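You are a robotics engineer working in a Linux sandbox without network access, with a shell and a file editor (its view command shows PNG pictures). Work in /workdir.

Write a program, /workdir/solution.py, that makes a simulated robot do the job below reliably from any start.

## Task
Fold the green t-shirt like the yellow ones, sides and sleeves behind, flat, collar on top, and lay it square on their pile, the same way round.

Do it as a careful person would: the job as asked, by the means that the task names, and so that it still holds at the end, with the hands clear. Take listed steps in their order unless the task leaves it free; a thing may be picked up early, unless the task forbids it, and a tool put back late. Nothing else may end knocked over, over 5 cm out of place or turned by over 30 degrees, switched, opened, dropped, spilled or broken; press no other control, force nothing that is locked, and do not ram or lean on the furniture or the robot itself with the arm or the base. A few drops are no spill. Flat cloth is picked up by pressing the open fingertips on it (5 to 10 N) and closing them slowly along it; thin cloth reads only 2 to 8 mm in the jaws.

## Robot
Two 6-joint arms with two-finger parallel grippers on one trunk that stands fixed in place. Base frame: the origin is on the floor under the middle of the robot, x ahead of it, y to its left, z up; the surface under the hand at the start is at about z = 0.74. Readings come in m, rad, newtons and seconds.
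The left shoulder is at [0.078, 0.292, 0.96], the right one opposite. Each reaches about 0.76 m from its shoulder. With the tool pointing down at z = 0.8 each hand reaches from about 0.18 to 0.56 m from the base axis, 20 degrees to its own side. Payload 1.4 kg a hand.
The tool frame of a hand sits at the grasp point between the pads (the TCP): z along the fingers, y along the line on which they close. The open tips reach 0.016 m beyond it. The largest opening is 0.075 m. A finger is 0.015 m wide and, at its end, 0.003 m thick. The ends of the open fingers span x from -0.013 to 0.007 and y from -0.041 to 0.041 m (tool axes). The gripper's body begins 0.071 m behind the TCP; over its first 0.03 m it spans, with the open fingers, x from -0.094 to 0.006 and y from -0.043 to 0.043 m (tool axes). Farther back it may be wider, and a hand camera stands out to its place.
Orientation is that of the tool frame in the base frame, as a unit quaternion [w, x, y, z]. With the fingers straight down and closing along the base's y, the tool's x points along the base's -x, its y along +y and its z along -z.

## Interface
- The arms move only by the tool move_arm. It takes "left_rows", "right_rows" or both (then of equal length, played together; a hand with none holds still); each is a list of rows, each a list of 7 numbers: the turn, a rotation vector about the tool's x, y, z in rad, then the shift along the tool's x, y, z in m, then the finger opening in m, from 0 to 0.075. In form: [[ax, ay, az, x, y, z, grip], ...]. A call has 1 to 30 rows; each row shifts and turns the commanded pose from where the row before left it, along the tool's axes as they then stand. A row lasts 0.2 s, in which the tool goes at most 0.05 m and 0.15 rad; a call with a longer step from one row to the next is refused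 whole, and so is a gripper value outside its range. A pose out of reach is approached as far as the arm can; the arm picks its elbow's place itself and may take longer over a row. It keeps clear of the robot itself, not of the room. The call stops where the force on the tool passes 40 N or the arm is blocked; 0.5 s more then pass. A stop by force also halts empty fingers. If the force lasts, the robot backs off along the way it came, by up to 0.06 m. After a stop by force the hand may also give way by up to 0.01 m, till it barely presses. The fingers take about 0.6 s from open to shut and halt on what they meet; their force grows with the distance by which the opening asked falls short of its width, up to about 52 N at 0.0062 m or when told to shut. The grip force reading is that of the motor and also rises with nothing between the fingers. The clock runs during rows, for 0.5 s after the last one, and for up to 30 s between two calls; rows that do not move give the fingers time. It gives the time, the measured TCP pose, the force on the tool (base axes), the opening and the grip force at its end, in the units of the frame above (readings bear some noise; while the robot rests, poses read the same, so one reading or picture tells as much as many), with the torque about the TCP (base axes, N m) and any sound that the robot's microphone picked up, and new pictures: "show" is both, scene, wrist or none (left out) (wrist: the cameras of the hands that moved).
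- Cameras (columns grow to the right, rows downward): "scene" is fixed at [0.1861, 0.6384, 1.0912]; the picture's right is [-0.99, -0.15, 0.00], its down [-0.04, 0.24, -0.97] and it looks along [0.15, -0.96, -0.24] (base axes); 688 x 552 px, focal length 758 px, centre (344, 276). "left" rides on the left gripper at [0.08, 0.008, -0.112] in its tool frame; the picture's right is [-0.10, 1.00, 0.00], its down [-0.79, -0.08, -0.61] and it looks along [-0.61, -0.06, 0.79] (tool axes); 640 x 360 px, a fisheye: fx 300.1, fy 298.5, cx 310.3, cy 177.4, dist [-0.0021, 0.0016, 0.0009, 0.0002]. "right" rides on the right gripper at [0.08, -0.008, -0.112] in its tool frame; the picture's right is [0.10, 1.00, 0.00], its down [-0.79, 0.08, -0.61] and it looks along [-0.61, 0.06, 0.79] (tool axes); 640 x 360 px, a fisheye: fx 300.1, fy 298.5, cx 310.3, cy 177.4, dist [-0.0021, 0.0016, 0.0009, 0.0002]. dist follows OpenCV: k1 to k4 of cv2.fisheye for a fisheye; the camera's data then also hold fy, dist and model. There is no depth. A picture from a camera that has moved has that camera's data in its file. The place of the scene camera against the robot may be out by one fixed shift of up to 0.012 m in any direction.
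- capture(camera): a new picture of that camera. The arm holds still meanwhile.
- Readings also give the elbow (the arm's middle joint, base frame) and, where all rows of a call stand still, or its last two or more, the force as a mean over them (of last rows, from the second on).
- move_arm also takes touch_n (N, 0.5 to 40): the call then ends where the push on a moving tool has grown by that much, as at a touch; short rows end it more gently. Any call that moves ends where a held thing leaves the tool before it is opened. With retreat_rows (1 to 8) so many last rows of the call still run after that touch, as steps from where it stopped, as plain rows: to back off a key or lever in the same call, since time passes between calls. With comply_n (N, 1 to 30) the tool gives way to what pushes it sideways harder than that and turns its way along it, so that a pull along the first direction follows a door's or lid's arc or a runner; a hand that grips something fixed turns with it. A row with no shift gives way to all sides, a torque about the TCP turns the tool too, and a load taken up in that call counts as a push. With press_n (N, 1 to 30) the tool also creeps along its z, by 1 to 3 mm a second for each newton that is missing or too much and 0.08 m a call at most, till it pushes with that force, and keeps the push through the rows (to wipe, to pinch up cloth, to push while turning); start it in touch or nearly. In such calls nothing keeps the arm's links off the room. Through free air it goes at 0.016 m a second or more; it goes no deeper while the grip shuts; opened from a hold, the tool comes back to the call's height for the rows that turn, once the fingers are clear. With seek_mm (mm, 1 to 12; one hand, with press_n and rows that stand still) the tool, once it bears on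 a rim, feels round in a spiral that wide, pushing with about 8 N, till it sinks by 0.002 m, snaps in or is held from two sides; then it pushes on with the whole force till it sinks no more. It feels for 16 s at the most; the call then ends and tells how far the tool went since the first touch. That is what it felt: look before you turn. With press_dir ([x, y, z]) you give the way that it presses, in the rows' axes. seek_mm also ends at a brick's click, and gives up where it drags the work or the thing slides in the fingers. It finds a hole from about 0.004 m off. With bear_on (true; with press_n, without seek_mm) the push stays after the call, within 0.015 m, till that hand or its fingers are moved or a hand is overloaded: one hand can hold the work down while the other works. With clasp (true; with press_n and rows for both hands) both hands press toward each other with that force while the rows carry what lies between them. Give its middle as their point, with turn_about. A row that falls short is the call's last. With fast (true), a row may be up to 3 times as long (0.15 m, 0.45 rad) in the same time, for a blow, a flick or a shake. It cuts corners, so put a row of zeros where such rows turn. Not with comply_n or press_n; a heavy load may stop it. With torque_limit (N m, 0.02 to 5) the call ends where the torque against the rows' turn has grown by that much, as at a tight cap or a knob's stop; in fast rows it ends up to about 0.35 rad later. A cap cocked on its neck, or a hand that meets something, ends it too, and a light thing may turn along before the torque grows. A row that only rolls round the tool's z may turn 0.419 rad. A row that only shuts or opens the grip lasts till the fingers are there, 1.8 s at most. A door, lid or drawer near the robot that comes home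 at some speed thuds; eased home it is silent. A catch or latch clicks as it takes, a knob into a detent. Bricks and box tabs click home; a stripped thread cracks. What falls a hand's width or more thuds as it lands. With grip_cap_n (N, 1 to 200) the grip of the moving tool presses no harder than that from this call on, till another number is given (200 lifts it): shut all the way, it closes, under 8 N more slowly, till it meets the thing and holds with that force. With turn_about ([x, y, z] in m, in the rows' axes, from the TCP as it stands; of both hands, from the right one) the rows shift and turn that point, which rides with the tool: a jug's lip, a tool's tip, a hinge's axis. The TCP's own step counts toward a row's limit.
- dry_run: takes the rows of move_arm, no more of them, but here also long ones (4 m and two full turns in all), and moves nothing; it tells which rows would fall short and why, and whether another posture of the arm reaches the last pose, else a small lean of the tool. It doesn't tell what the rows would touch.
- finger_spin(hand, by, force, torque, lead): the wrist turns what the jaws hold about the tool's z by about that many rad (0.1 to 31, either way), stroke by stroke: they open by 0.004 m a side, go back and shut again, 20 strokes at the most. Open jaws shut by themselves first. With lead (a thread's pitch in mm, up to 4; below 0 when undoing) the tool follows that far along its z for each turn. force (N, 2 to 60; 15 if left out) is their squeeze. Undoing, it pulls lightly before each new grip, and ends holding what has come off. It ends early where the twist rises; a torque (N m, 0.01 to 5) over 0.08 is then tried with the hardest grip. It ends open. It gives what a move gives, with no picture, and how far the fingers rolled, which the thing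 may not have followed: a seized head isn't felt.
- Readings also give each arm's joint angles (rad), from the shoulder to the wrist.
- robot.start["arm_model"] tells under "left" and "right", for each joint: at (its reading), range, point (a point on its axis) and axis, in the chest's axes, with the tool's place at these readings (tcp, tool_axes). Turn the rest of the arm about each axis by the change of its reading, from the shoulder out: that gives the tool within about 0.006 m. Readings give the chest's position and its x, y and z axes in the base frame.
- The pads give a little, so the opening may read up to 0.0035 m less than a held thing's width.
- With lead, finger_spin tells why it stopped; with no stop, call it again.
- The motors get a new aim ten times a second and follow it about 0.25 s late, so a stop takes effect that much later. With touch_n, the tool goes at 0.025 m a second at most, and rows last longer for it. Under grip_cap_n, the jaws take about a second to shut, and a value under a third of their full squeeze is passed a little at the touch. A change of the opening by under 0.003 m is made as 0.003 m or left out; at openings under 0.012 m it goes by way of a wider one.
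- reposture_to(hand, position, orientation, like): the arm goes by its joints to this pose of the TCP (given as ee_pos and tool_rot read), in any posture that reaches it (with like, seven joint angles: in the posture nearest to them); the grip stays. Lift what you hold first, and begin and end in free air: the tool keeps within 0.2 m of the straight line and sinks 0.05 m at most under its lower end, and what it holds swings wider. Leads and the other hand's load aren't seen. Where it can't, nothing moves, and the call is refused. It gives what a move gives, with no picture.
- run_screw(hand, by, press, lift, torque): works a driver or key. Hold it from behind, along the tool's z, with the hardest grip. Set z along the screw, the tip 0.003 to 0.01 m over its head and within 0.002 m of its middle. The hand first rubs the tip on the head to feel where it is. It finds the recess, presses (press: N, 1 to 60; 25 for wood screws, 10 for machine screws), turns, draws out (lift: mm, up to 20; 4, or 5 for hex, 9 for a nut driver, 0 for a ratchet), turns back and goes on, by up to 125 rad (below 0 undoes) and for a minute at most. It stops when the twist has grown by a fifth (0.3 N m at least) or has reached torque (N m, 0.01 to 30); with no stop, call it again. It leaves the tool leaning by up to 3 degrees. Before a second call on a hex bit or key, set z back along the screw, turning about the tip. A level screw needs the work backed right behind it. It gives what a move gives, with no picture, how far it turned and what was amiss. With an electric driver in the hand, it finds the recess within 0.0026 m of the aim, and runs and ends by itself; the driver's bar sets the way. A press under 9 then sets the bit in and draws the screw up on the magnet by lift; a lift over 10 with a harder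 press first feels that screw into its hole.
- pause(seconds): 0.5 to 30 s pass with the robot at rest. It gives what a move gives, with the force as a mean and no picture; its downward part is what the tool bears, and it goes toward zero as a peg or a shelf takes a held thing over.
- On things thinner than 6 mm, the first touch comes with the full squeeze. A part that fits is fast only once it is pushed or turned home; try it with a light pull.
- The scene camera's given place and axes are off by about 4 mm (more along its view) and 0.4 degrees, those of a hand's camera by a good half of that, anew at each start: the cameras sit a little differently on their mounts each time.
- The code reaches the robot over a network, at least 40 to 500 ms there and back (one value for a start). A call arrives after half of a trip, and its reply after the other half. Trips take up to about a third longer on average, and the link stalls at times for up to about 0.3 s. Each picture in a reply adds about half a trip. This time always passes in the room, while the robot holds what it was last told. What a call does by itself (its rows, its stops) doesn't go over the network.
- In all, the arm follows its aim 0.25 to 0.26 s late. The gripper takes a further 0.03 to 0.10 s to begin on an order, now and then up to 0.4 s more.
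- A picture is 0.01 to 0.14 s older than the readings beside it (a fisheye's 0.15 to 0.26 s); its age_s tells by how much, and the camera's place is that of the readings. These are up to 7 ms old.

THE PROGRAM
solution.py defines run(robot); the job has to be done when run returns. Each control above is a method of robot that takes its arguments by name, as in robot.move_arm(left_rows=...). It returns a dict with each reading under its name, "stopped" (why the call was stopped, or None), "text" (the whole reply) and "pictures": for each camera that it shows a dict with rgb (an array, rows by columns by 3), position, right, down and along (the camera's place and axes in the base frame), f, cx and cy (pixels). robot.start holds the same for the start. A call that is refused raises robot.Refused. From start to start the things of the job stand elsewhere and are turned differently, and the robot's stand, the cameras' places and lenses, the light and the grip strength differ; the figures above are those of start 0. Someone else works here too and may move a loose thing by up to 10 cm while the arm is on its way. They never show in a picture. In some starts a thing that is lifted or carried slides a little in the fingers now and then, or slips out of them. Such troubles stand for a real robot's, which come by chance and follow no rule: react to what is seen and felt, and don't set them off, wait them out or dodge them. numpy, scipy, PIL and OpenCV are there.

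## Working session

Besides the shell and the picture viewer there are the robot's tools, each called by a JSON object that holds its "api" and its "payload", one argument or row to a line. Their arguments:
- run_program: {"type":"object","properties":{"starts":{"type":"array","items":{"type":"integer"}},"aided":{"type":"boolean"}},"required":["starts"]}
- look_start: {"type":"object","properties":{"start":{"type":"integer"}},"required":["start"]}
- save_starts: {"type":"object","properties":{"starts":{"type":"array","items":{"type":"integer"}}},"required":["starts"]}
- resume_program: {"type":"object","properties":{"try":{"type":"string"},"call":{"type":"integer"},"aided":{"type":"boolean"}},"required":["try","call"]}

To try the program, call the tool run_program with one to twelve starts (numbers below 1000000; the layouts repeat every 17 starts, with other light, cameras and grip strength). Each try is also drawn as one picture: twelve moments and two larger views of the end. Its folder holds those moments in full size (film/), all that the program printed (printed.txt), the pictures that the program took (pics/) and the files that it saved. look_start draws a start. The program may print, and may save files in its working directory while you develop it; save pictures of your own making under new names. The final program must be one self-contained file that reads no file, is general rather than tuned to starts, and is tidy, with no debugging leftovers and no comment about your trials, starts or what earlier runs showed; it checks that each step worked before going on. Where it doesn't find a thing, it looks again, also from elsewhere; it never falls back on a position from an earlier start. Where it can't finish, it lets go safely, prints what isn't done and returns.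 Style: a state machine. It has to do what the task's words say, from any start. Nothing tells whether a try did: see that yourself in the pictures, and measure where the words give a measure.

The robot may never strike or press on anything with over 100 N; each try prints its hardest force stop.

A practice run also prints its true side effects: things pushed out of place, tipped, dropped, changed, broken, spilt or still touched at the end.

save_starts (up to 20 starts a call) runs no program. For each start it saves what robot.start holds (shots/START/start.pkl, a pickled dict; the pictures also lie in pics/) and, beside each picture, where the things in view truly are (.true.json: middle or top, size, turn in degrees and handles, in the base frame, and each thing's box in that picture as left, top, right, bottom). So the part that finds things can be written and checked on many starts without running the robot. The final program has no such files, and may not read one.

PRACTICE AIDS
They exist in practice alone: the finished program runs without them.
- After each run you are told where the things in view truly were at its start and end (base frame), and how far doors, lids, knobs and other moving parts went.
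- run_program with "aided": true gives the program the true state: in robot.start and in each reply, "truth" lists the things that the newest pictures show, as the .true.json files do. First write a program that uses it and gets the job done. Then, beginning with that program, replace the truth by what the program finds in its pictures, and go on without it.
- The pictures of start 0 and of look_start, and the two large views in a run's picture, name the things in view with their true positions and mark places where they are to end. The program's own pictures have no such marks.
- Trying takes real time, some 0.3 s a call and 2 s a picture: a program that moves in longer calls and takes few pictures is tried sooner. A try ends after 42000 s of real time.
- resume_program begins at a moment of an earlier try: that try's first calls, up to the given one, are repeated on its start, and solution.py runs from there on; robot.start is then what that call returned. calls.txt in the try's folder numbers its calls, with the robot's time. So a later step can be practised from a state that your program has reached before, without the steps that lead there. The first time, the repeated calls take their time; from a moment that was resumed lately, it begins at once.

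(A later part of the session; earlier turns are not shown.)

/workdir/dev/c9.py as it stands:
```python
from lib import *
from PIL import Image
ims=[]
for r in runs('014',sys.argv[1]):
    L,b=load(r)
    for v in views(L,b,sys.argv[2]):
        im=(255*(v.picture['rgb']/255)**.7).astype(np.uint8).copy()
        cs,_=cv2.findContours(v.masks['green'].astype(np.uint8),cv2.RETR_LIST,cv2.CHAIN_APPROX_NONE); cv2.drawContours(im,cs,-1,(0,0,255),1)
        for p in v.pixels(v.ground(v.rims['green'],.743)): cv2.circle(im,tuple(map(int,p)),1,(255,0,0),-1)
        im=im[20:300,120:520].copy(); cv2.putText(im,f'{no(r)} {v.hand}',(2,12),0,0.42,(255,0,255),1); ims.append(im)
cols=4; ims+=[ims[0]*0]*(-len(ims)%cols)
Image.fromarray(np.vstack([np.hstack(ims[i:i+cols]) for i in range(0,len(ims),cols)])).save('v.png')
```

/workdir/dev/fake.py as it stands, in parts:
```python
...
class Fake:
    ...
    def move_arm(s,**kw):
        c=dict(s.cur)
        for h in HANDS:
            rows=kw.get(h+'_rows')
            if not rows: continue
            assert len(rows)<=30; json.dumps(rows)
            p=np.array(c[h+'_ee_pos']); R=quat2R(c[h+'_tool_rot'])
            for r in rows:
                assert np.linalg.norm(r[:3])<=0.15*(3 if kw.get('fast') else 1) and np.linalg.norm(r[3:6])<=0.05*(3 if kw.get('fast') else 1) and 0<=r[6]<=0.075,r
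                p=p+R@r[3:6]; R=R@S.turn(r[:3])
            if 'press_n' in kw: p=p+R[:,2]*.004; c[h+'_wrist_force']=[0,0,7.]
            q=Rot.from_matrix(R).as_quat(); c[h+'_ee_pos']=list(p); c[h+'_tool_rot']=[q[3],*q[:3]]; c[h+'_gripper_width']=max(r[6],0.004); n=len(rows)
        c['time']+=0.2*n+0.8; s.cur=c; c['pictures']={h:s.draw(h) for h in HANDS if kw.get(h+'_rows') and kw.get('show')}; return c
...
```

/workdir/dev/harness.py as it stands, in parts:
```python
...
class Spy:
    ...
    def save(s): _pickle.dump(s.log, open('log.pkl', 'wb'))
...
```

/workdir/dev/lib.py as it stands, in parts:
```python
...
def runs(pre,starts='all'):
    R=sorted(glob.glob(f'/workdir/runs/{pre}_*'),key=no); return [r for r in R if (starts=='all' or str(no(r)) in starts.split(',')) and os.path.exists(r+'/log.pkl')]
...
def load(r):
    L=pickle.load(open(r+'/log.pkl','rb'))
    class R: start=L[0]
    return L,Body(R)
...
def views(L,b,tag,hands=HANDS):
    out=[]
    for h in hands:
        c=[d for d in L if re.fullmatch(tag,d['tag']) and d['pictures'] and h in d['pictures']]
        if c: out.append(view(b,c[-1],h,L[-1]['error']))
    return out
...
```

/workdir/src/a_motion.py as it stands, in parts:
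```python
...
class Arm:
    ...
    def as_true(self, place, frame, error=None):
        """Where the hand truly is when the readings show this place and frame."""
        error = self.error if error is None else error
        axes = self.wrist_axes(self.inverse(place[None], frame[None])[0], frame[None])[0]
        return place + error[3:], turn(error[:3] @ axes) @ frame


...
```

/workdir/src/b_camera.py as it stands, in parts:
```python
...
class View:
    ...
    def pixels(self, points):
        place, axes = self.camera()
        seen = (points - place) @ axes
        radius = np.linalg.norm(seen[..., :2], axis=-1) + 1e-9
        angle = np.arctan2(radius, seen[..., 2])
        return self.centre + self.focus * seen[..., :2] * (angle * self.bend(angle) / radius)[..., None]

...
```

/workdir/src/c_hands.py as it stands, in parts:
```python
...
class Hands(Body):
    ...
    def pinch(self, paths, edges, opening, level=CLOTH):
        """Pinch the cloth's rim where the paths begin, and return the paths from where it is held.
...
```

View /workdir/dev/v.png

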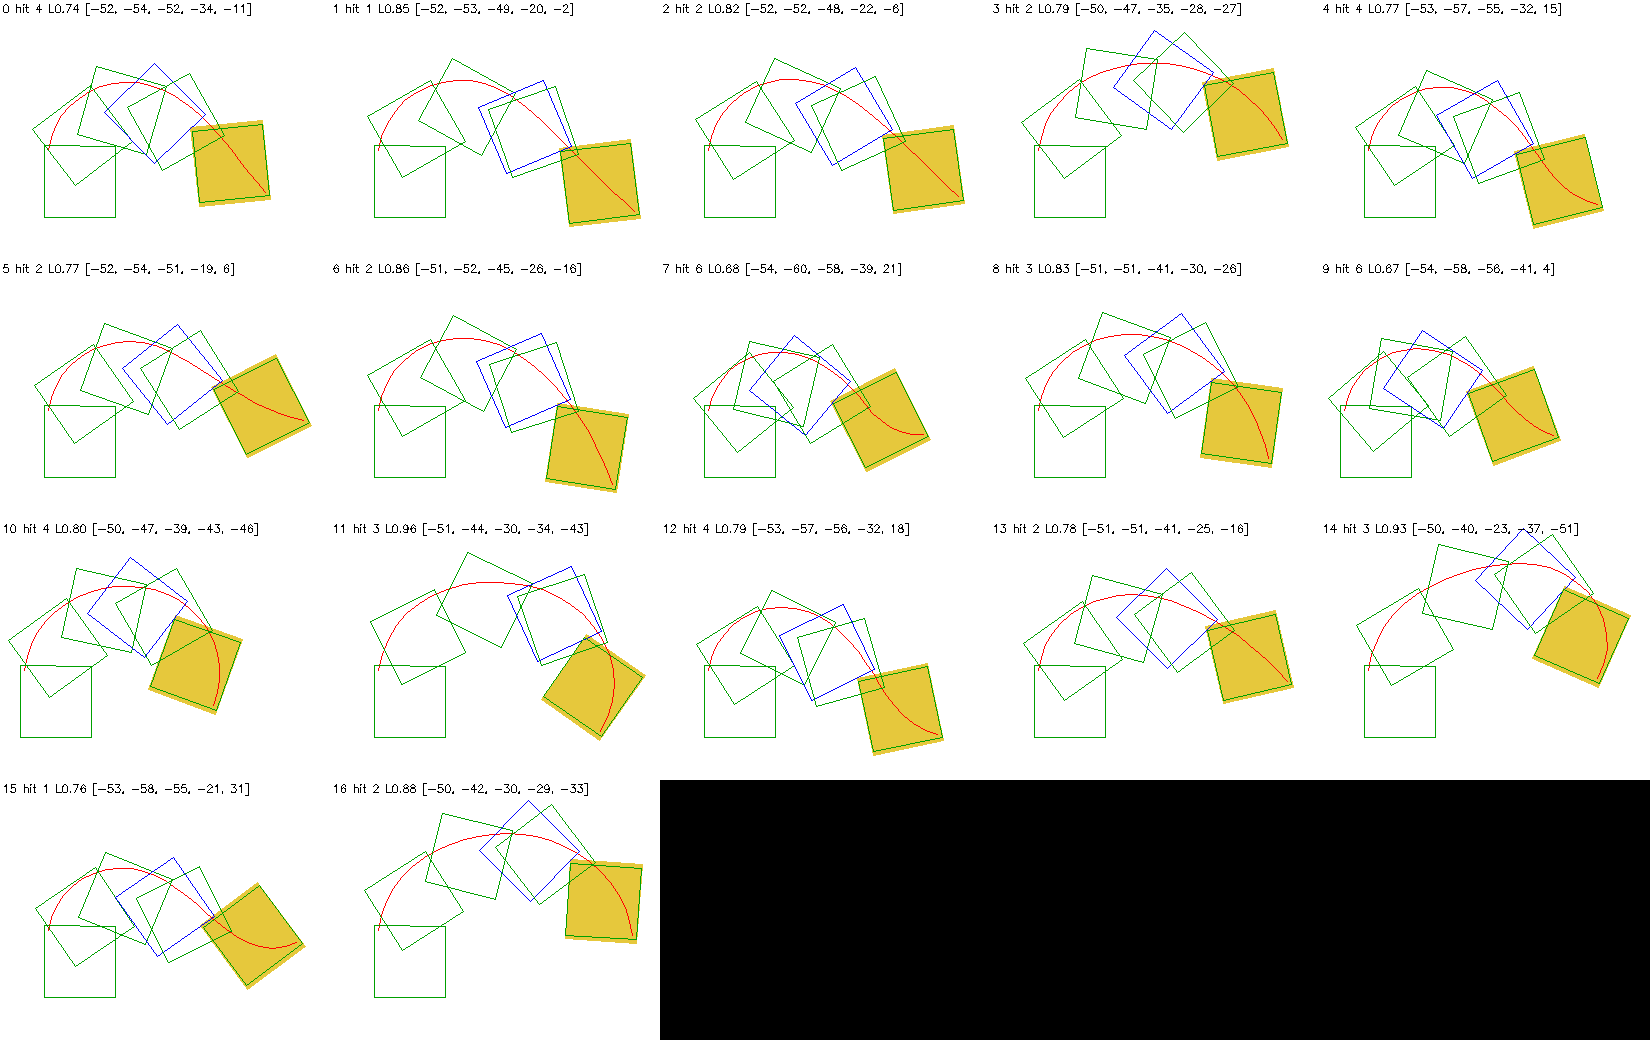

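View /workdir/dev/v2.png

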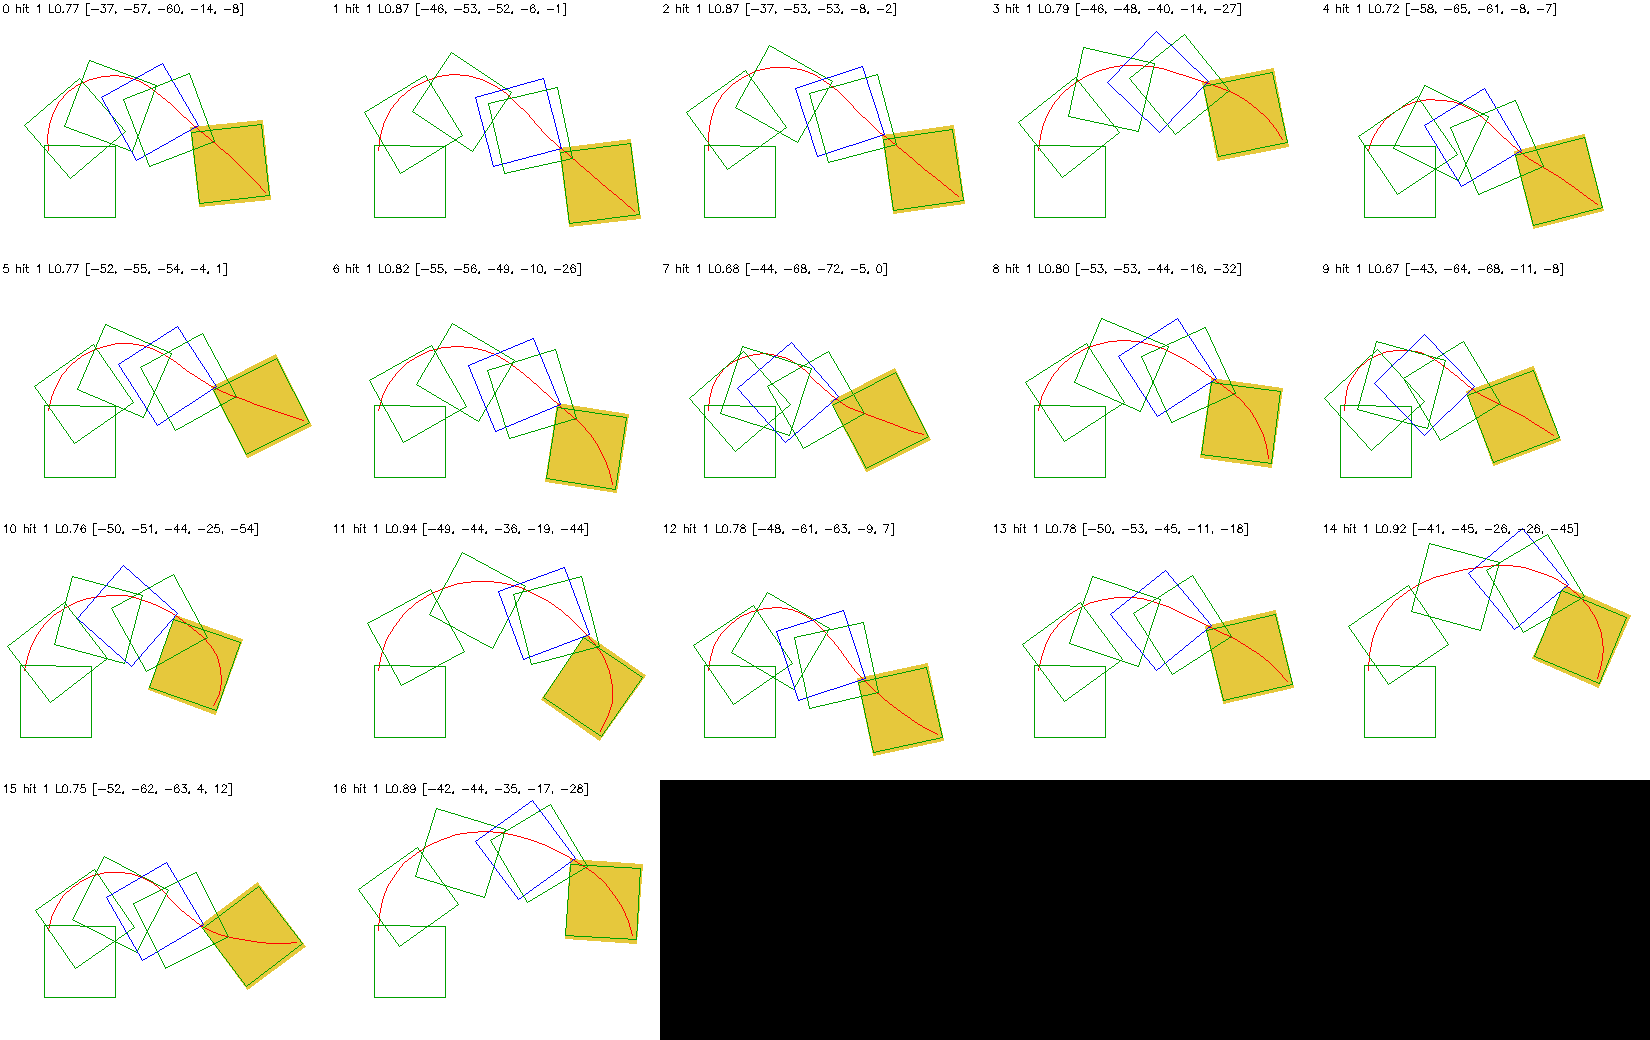

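```bash
cd /workdir/runs && grep -B7 -A6 "fold_side: the" 014_start3079/say.txt | cut -c1-230; echo; grep -B8 -A3 "fold_side: a hand" 014_start3188/say.txt | cut -c1-260; echo; grep -h STOP 014_*/say.txt | cut -c1-220; grep -E "KNOW|RES check_strip.*cor|PRINT" 014_start3115/say.txt | cut -c1-200 | head -20
```

```text
18 check_shirt1.go n=6 t=43.9 rt=674 | l [442,159,959,-79,9,1] d[7,-5,-11] F[-1,0,-1] w=75.0/0 | r [437,-131,966,76,-10,1] d[1,5,-4] F[4,2,1] w=74.5/0
19 check_shirt1.views n=1 t=45.1 rt=679 | l [441,160,960,-79,9,1] d[2,-2,-5] F[0,1,-1] w=75.0/0 | r [437,-132,966,76,-10,1] d[1,2,-2] F[3,2,1] w=74.5/0
  RES check_shirt1.views <0.237,-0.011,7.0> 0.774 own [[1,-40,18],[2,144,2],[311,214,2],[289,16,17],[382,-18,2]]
  RES check_shirt1.views <0.237,-0.011,7.0> 0.774 cor [[2,144,2],[-3,-90,12],[375,-94,8],[311,214,2],[382,-18,2]]
  KNOW shirt <0.235,-0.021,6.5> neck None pack None pile <0.355,-0.453,8.3> bulge None
20 fold_side2.pinch.go n=9 t=50.1 rt=692 | l [484,240,782,58,1,11] d[-5,5,0] F[0,-1,1] w=28.3/0 | r [243,118,781,7,0,-16] d[2,-5,0] F[-2,-3,0] w=28.1/0
21 fold_side2.pinch.views n=1 t=51.3 rt=697 | l [486,238,782,60,1,11] d[0,0,0] F[1,0,1] w=28.3/0 | r [241,119,779,5,-1,-17] d[-1,-1,-2] F[-1,-1,0] w=28.1/0
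PRINT fold_side: the cloth's edge is not where it was
22 let_go.rise n=2 t=53.1 rt=701 | l [492,239,836,60,0,11] d[6,1,-5] F[1,-1,0] w=28.3/0
23 let_go.rise n=2 t=54.5 rt=704 | r [243,122,826,5,0,-16] d[2,3,-13] F[0,0,-1] w=28.1/0
  STOP let_go.rise None ['right hand out of re: row 2 (row 2: joint 4 at its end (1 is at the shoulder); short by 0.008 m and 0.0 rad)']
24 check_shirt2.go n=11 t=58.1 rt=712 | l [436,152,966,-73,11,1] d[3,0,-4] F[0,0,0] w=75.0/0 | r [425,-152,970,75,-8,0] d[-8,-3,0] F[2,2,1] w=74.5/0
25 check_shirt2.views n=1 t=59.2 rt=717 | l [437,152,967,-76,10,1] d[2,1,-1] F[0,1,-1] w=75.0/0 | r [428,-153,970,77,-9,0] d[-2,-3,0] F[3,1,0] w=74.5/0
  RES check_shirt2.views <0.235,-0.021,6.5> 0.774 own [[5,-29,18],[4,154,2],[312,227,2],[292,29,17],[385,-4,2]]

31 fold_side2.pinch.rise n=2 t=75.4 rt=1287 | r [246,190,754,-5,2,-16] d[1,0,-38] F[-5,-11,7] w=0.0/2
  STOP fold_side2.pinch.rise None ["right hand out of re: row 1 (row 1: the arm can't take that pose from this posture; short by 0.011 m and 0.0 rad)"]
32 fold_side2.pinch.still n=1 t=76.8 rt=1318 | r [245,191,755,-5,2,-16] d[-1,1,1] F[-3,-5,4] w=36.0/0
33 fold_side2.pinch.views n=1 t=78.2 rt=1354 | r [246,191,755,-5,2,-16] d[-1,1,1] F[-3,-6,4] w=36.0/0
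34 fold_side2.pinch.press n=2 t=79.7 rt=1387 | r [246,191,755,-5,2,-16] d[-4,1,7] F[-2,-2,2] w=36.0/0
  STOP fold_side2.pinch.press None ["right hand out of re: row 1 (row 1: the arm can't take that pose from this posture; short by 0.007 m and 0.052 rad)"]
35 fold_side2.pinch.press.rise n=2 t=81.2 rt=1419 | r [249,191,758,-5,2,-14] d[2,0,-37] F[-5,-8,-2] w=36.0/0
  STOP fold_side2.pinch.press.rise None ["right hand out of re: row 1 (row 1: the arm can't take that pose from this posture; short by 0.01 m and 0.0 rad)"]
PRINT fold_side: a hand did not get down to the cloth
36 let_go.still n=1 t=82.5 rt=1446 | l [508,282,742,49,-1,6] d[0,0,4] F[-2,1,10] w=25.2/0
37 let_go.rise n=3 t=84.1 rt=1475 | l [510,284,797,49,-1,6] d[2,2,-5] F[1,0,0] w=25.2/0
38 let_go.rise n=3 t=85.5 rt=1480 | r [251,189,775,-4,1,-13] d[-1,-1,-46] F[-3,-4,-2] w=36.0/0

  STOP fold_side1.pinch.go None ['right hand out of re: row 10 (row 10: the arm would meet the other arm; short by 0.008 m and 0.017 rad)']
  STOP let_go.rise None ['right hand out of re: row 2 (row 2: joint 4 at its end (1 is at the shoulder); short by 0.008 m and 0.0 rad)']
  STOP let_go.rise None ['right hand out of re: row 3 (row 3: joint 4 at its end (1 is at the shoulder); short by 0.006 m and 0.0 rad)']
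  STOP let_go.rise None ["left hand out of rea: row 3 (row 3: the arm can't take that pose from this posture; short by 0.005 m and 0.0 rad)"]
  STOP check_strip7.go stopped in row 7 (right hand): the arm was blocked; the commanded pose is now the measured one []
  STOP fold_side2.pinch.rise None ["right hand out of re: row 1 (row 1: the arm can't take that pose from this posture; short by 0.011 m and 0.0 rad)"]
  STOP fold_side2.pinch.press None ["right hand out of re: row 1 (row 1: the arm can't take that pose from this posture; short by 0.007 m and 0.052 rad)"]
  STOP fold_side2.pinch.press.rise None ["right hand out of re: row 1 (row 1: the arm can't take that pose from this posture; short by 0.01 m and 0.0 rad)"]
  STOP let_go.rise None ['right hand out of re: row 2 (row 2: joint 4 at its end (1 is at the shoulder); short by 0.021 m and 0.0 rad)']
  STOP fold_side2.carry stopped in row 10 (right hand): the held thing left the tool; the commanded pose is now the measured one []
  STOP let_go.rise None ["left hand out of rea: row 3 (row 3: the arm can't take that pose from this posture; short by 0.009 m and 0.0 rad)"]
  KNOW shirt None neck None pack None pile None bulge None
  KNOW shirt <0.210,0.023,-3.4> neck None pack None pile <0.333,-0.384,13.5> bulge None
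  KNOW shirt <0.248,0.000,0.0> neck None pack None pile <0.333,-0.384,13.5> bulge None
  KNOW shirt <0.238,-0.007,2.2> neck None pack None pile <0.333,-0.384,13.5> bulge None
  KNOW shirt <0.235,-0.013,2.2> neck None pack None pile <0.333,-0.384,13.5> bulge None
  RES check_strip1.views <0.235,-0.013,2.2> 0.766 cor [[-11,96,5],[-20,-77,5],[353,-89,6],[357,96,6],[364,-3,2]]
  KNOW shirt <0.226,-0.012,0.4> neck <0.230,0.041,-6.2> pack None pile <0.333,-0.384,13.5> bulge [0.323 0.114]
PRINT fold_half: the cloth's edge is not where it was
  RES check_strip2.views <0.226,-0.012,0.4> 0.766 cor [[-5,95,5],[-9,-78,5],[364,-78,6],[363,107,6],[373,9,2]]
  KNOW shirt <0.227,-0.013,0.6> neck <0.232,-0.000,0.3> pack None pile <0.333,-0.384,13.5> bulge [0.33  0.115]
PRINT tuck: the cloth's edge is not where it was
  RES check_strip3.views <0.227,-0.013,0.6> 0.766 cor [[-6,96,5],[-10,-77,5],[363,-79,6],[362,106,6],[372,8,2]]
  KNOW shirt <0.227,0.007,1.6> neck <0.233,-0.002,-0.0> pack None pile <0.333,-0.384,13.5> bulge [ 0.284 -0.117]
PRINT tuck: the cloth's edge is not where it was
  RES check_strip4.views <0.227,0.007,1.6> 0.766 cor [[-5,76,5],[-12,-97,5],[361,-106,6],[363,79,6],[372,-19,2]]
  KNOW shirt <0.228,-0.001,3.0> neck <0.223,-0.006,2.0> pack None pile <0.333,-0.384,13.5> bulge [ 0.287 -0.113]
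PRINT fold_half: the cloth's edge is not where it was
  RES check_strip5.views <0.228,-0.001,3.0> 0.763 cor [[12,86,6],[0,-88,6],[361,-97,14],[377,78,10],[385,-22,2]]
  KNOW shirt <0.242,-0.000,2.6> neck <0.244,-0.041,6.8> pack None pile <0.333,-0.384,13.5> bulge [ 0.295 -0.113]
PRINT fold_half: the cloth's edge is not where it was
```

```bash
cd /workdir/dev && export OMP_NUM_THREADS=1 && python tags.py 3 280 014 3097,3224 "tow1.pinch.views/right" "tow1.pinch.press/right" "tow1.pinch.still/right" "tow1.carry#0/right" "tow1.carry#1/right" "tow1.carry#2/right" && cp v.png v2.png && sed -i 's/im=im\[20:300,120:520\].copy()/im=im[0:300,120:520].copy()/' c9.py && python c9.py 3115,3079,3188,3060 check_strip1.views
```

```text
(1491, 1120)
```

View /workdir/dev/v2.png

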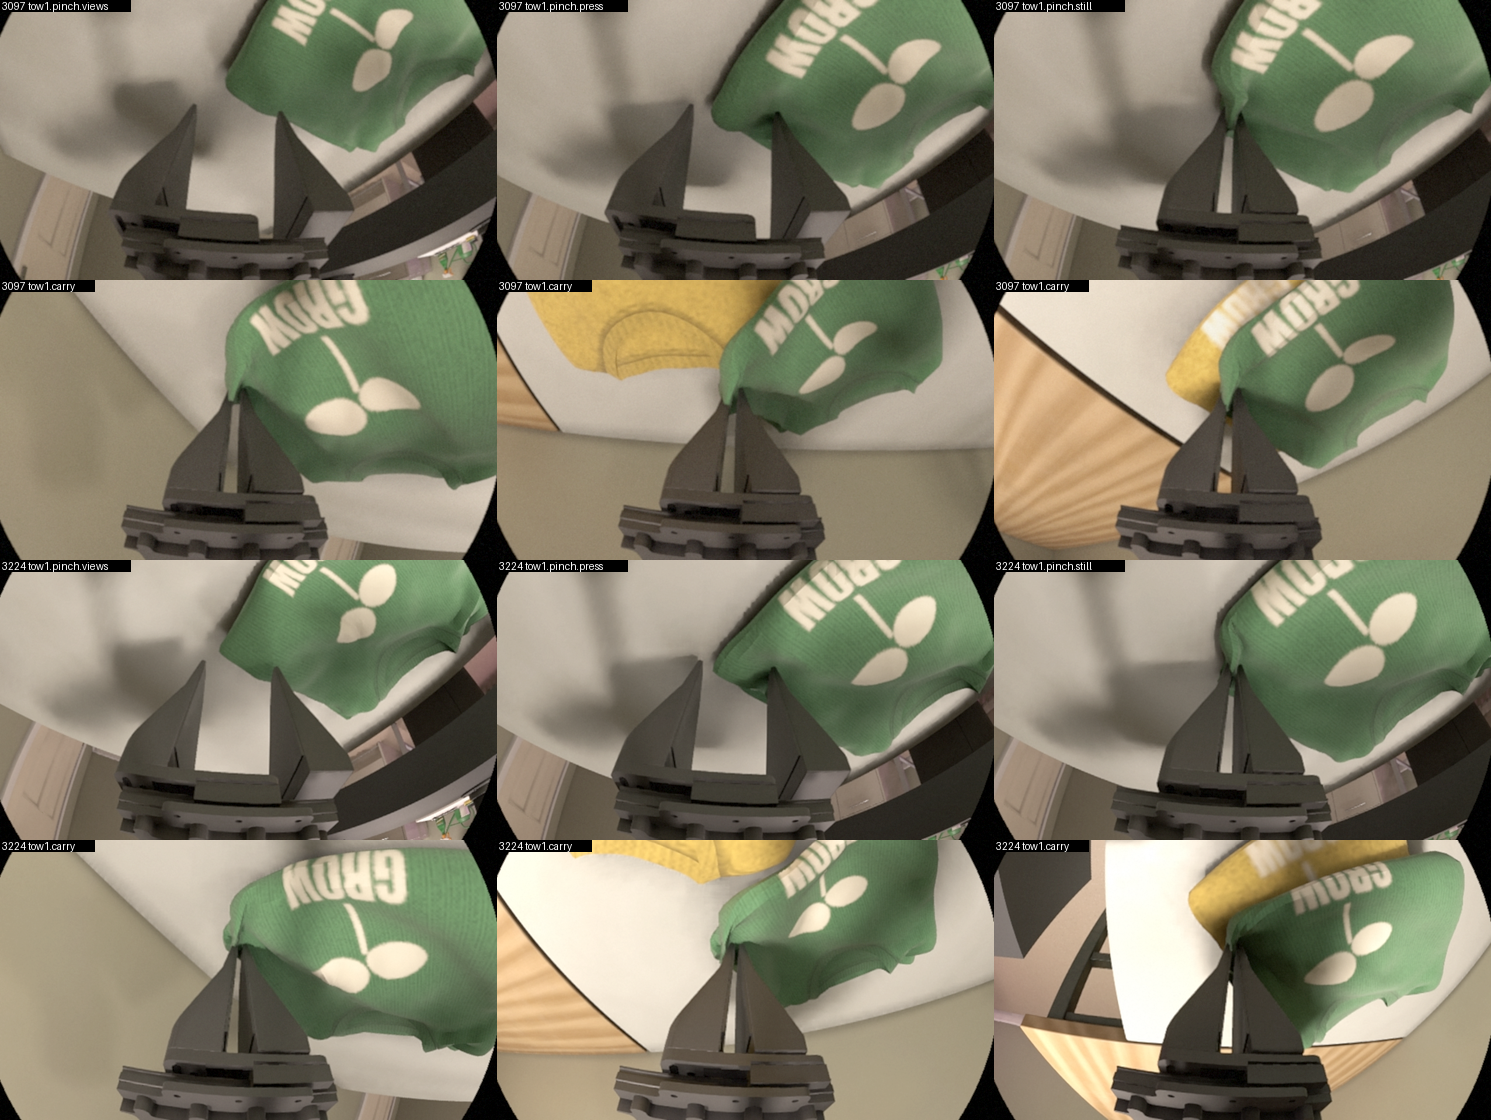

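View /workdir/dev/v.png

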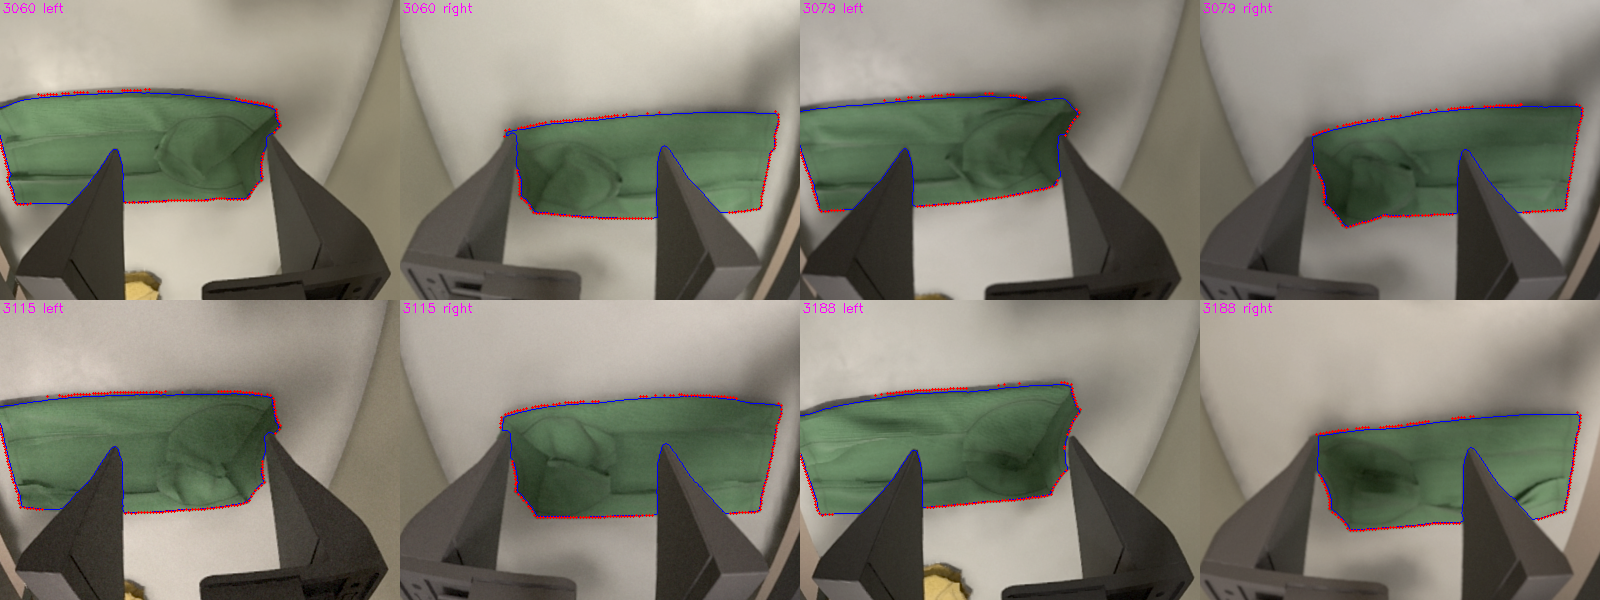

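```bash
cd /workdir/runs && grep -E "fold_side|KNOW" 014_start3188/say.txt | grep -v -E "\.go|release" | cut -c1-200 | head -44; grep -B3 "check_strip7.go stopped" 014_*/say.txt | cut -c1-250; cd ../dev; export OMP_NUM_THREADS=1; python tags.py 4 220 014 3188 "fold_side2.pinch.views#0/right" "fold_side2.pinch.press#1/right" "fold_side2.pinch.still#0/right" "fold_side2.pinch.still#0/left"; cp v.png v1.png; grep -l "held thing left" ../runs/014*/say.txt; grep -h -B6 -A3 "held thing left" ../runs/014*/say.txt | cut -c1-200
```

```text
  KNOW shirt None neck None pack None pile None bulge None
  KNOW shirt <0.319,0.094,10.7> neck None pack None pile <0.383,-0.285,19.7> bulge None
  KNOW shirt <0.248,0.030,0.0> neck None pack None pile <0.383,-0.285,19.7> bulge None
  KNOW shirt <0.250,0.044,5.1> neck None pack None pile <0.383,-0.285,19.7> bulge None
17 fold_side1.pinch.views n=1 t=37.6 rt=470 | l [278,-90,783,1,1,-4] d[-2,0,0] F[-1,2,1] w=28.4/0 | r [552,-157,786,-24,-1,6] d[0,-1,2] F[-6,-1,0] w=28.4/0
18 fold_side1.pinch.press n=4 t=39.9 rt=483 | l [283,-112,748,3,1,-4] d[0,2,1] F[-2,3,1] w=28.4/0 | r [560,-146,750,-26,-1,6] d[0,-3,3] F[-1,-1,0] w=28.4/0
19 fold_side1.pinch.press n=5 t=42.4 rt=562 | l [283,-112,744,3,1,-5] d[0,1,-3] F[0,2,10] w=28.4/1 | r [561,-146,744,-26,-1,6] d[1,-3,-3] F[-5,-3,8] w=28.4/0
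20 fold_side1.pinch.still n=1 t=44.2 rt=625 | l [281,-110,744,3,1,-5] d[-2,4,4] F[-1,4,10] w=2.2/58 | r [565,-141,744,-26,0,6] d[3,2,5] F[1,0,10] w=1.8/58
21 fold_side1.carry n=13 t=48.3 rt=821 | l [274,-24,754,4,-10,-6] d[-2,2,-2] F[0,0,1] w=1.8/58 | r [549,85,760,32,8,24] d[5,-6,0] F[-4,-3,2] w=1.8/58
  KNOW shirt <0.251,0.015,8.5> neck None pack None pile <0.383,-0.285,19.7> bulge None
27 fold_side2.pinch.views n=1 t=62.1 rt=997 | l [498,290,786,46,1,6] d[-3,4,2] F[-2,1,1] w=28.4/0 | r [250,150,780,-2,-1,-14] d[-2,-3,-1] F[0,0,2] w=28.4/0
28 fold_side2.pinch.press n=4 t=64.9 rt=1028 | l [505,285,749,49,0,6] d[-2,4,2] F[0,1,1] w=28.4/0 | r [250,199,765,-5,5,-16] d[-1,14,17] F[2,-7,22] w=28.4/3
29 fold_side2.pinch.press n=5 t=67.3 rt=1085 | l [504,285,742,49,0,6] d[-2,4,-5] F[-4,1,11] w=28.4/0 | r [249,185,752,-5,1,-15] d[-2,1,4] F[2,1,9] w=27.7/0
30 fold_side2.pinch.still n=1 t=73.7 rt=1249 | l [511,281,742,49,-1,6] d[3,-1,4] F[-1,0,9] w=3.2/58 | r [246,189,751,-5,2,-17] d[-5,5,4] F[-6,-18,16] w=0.0/4
31 fold_side2.pinch.rise n=2 t=75.4 rt=1287 | r [246,190,754,-5,2,-16] d[1,0,-38] F[-5,-11,7] w=0.0/2
  STOP fold_side2.pinch.rise None ["right hand out of re: row 1 (row 1: the arm can't take that pose from this posture; short by 0.011 m and 0.0 rad)"]
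32 fold_side2.pinch.still n=1 t=76.8 rt=1318 | r [245,191,755,-5,2,-16] d[-1,1,1] F[-3,-5,4] w=36.0/0
33 fold_side2.pinch.views n=1 t=78.2 rt=1354 | r [246,191,755,-5,2,-16] d[-1,1,1] F[-3,-6,4] w=36.0/0
34 fold_side2.pinch.press n=2 t=79.7 rt=1387 | r [246,191,755,-5,2,-16] d[-4,1,7] F[-2,-2,2] w=36.0/0
  STOP fold_side2.pinch.press None ["right hand out of re: row 1 (row 1: the arm can't take that pose from this posture; short by 0.007 m and 0.052 rad)"]
35 fold_side2.pinch.press.rise n=2 t=81.2 rt=1419 | r [249,191,758,-5,2,-14] d[2,0,-37] F[-5,-8,-2] w=36.0/0
  STOP fold_side2.pinch.press.rise None ["right hand out of re: row 1 (row 1: the arm can't take that pose from this posture; short by 0.01 m and 0.0 rad)"]
PRINT fold_side: a hand did not get down to the cloth
  KNOW shirt <0.231,0.027,8.8> neck None pack None pile <0.383,-0.285,19.7> bulge None
42 fold_side3.pinch.views n=1 t=96.5 rt=1509 | l [490,303,783,32,0,-4] d[0,1,0] F[-3,0,1] w=28.4/0 | r [232,160,789,-6,-1,-19] d[-1,-3,4] F[-3,-4,2] w=28.4/0
43 fold_side3.pinch.press n=3 t=98.7 rt=1521 | l [500,291,749,34,0,-4] d[1,0,2] F[0,-1,0] w=28.4/0 | r [233,171,753,-8,-1,-19] d[-2,-4,4] F[-2,-3,1] w=28.4/0
44 fold_side3.pinch.press n=5 t=101.1 rt=1567 | l [500,291,739,34,0,-4] d[1,0,-8] F[-2,2,9] w=28.1/0 | r [227,173,751,-9,-1,-20] d[-7,-1,2] F[2,1,9] w=28.4/0
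45 fold_side3.pinch.still n=1 t=107.5 rt=1721 | l [503,286,739,34,-1,-5] d[4,-4,4] F[2,1,11] w=2.2/58 | r [225,175,751,-9,0,-21] d[-8,0,6] F[1,-2,7] w=2.2/21
46 fold_side3.carry n=14 t=111.9 rt=1816 | l [530,51,760,-10,-1,6] d[4,1,0] F[-5,2,1] w=2.2/58 | r [240,87,757,1,11,-9] d[-4,-1,1] F[-2,0,2] w=2.2/22
  KNOW shirt <0.219,0.043,6.8> neck <0.222,0.048,5.3> pack None pile <0.383,-0.285,19.7> bulge [0.368 0.09 ]
  KNOW shirt <0.219,0.042,7.1> neck <0.222,0.046,5.8> pack None pile <0.383,-0.285,19.7> bulge [ 0.347 -0.091]
  KNOW shirt <0.219,0.044,6.6> neck <0.215,0.083,0.0> pack None pile <0.383,-0.285,19.7> bulge [ 0.361 -0.092]
  KNOW shirt <0.218,0.042,6.9> neck <0.215,0.078,0.6> pack None pile <0.383,-0.285,19.7> bulge [ 0.347 -0.091]
  KNOW shirt <0.200,0.049,2.2> neck <0.185,0.026,5.7> pack None pile <0.383,-0.285,19.7> bulge [0.382 0.112]
014_start3115/say.txt-75 let_go.rise n=3 t=149.9 rt=1621 | l [614,87,849,-45,2,29] d[8,-1,4] F[-4,2,0] w=37.8/0
014_start3115/say.txt-76 let_go.rise n=3 t=151.4 rt=1625 | r [611,-64,842,43,-2,32] d[4,1,-5] F[2,2,0] w=37.8/0
014_start3115/say.txt-77 check_strip7.go n=7 t=155.1 rt=1634 | l [443,154,965,-78,9,1] d[2,-4,-5] F[0,0,1] w=74.9/0 | r [443,-139,964,77,-11,2] d[1,2,-6] F[-2,-1,0] w=74.9/0
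014_start3115/say.txt:  STOP check_strip7.go stopped in row 7 (right hand): the arm was blocked; the commanded pose is now the measured one []
(1564, 220)
../runs/014_start3206/say.txt
32 fold_side2.pinch.go n=7 t=68.7 rt=1271 | l [504,272,783,33,2,-1] d[-14,13,1] F[-4,0,0] w=28.1/0 | r [260,141,779,-5,-1,-9] d[-3,-15,-3] F[-3,-3,1] w=28.3/0
33 fold_side2.pinch.views n=1 t=69.7 rt=1274 | l [506,270,783,35,2,0] d[-5,4,1] F[-3,1,1] w=28.1/0 | r [260,146,779,-8,-1,-9] d[-1,-3,-2] F[-2,-4,1] w=28.3/0
34 fold_side2.pinch.press n=3 t=71.4 rt=1284 | l [516,260,747,37,1,0] d[-5,4,1] F[0,1,0] w=28.1/0 | r [261,155,747,-10,-1,-9] d[-2,-4,-1] F[-2,-3,1] w=28.3/0
35 fold_side2.pinch.press n=5 t=73.5 rt=1332 | l [517,259,741,37,1,0] d[-4,4,-5] F[0,2,10] w=27.8/0 | r [259,156,744,-10,-1,-10] d[-4,-2,-3] F[2,0,9] w=28.3/0
36 fold_side2.pinch.still n=1 t=79.6 rt=1478 | l [522,253,741,38,-1,0] d[1,-1,4] F[3,0,11] w=2.1/51 | r [256,156,745,-10,-1,-11] d[-5,-3,5] F[3,0,10] w=2.1/13
37 fold_side2.carry n=13 t=82.8 rt=1550 | l [537,76,817,-5,-6,11] d[-6,51,57] F[2,-1,0] w=2.1/51 | r [264,89,768,-7,15,-3] d[-8,19,13] F[2,1,-2] w=0.0/0
  STOP fold_side2.carry stopped in row 10 (right hand): the held thing left the tool; the commanded pose is now the measured one []
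38 fold_side2.release.still n=1 t=84.5 rt=1581 | r [264,89,768,-7,15,-3] d[0,0,-1] F[0,0,-1] w=20.0/0
39 fold_side2.release n=3 t=85.9 rt=1607 | r [269,61,811,-8,15,-3] d[3,1,-3] F[-1,0,-2] w=20.0/0
40 fold_side2 n=8 t=88.4 rt=1660 | r [366,-330,928,-2,1,1] d[6,0,-2] F[1,-1,-1] w=20.0/0
```

View /workdir/dev/v1.png

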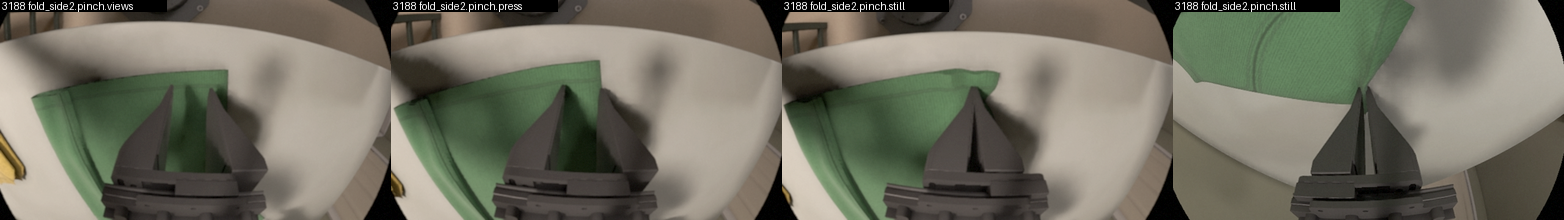

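```bash
cd /workdir && cp -r src src_v9
cd dev && export OMP_NUM_THREADS=1 && cat > c11.py <<'EOF'
from lib import *
from PIL import Image
FINGER = np.array([[.007, 0, .016], [.007, .003, .016], [-.013, 0, .016], [-.06, 0, -.06], [.006, 0, -.07], [.006, .03, -.058], [-.02, .043, -.05],[.006,.02,-.1]])
ims=[]
for s,tag in (('3097','tow1.pinch.views'),('3097','check_strip1.views'),('3224','fold_half1.pinch.views'),('3224','tow1.pinch.still')):
    L,b=load(runs('014',s)[0])
    for v in views(L,b,tag):
        im=(255*(v.picture['rgb']/255)**.7).astype(np.uint8).copy(); w=b.reply[v.hand+'_gripper_width']
        p,f=v.arm.as_true(v.place,v.frame)
        for k in(1,-1):
            P=v.pixels(p+((FINGER+[0,w/2,0])*[1,k,1])@f.T).astype(np.int32); cv2.polylines(im,[cv2.convexHull(P)],True,(255,0,0))
            for i,q in enumerate(P): cv2.putText(im,str(i),tuple(map(int,q)),0,.4,(255,255,0))
        ims.append(im)
Image.fromarray(np.vstack([np.hstack(ims[i:i+2]) for i in range(0,6,2)])).save('v.png')
EOF
python c11.py
```

```text
(no output)
```

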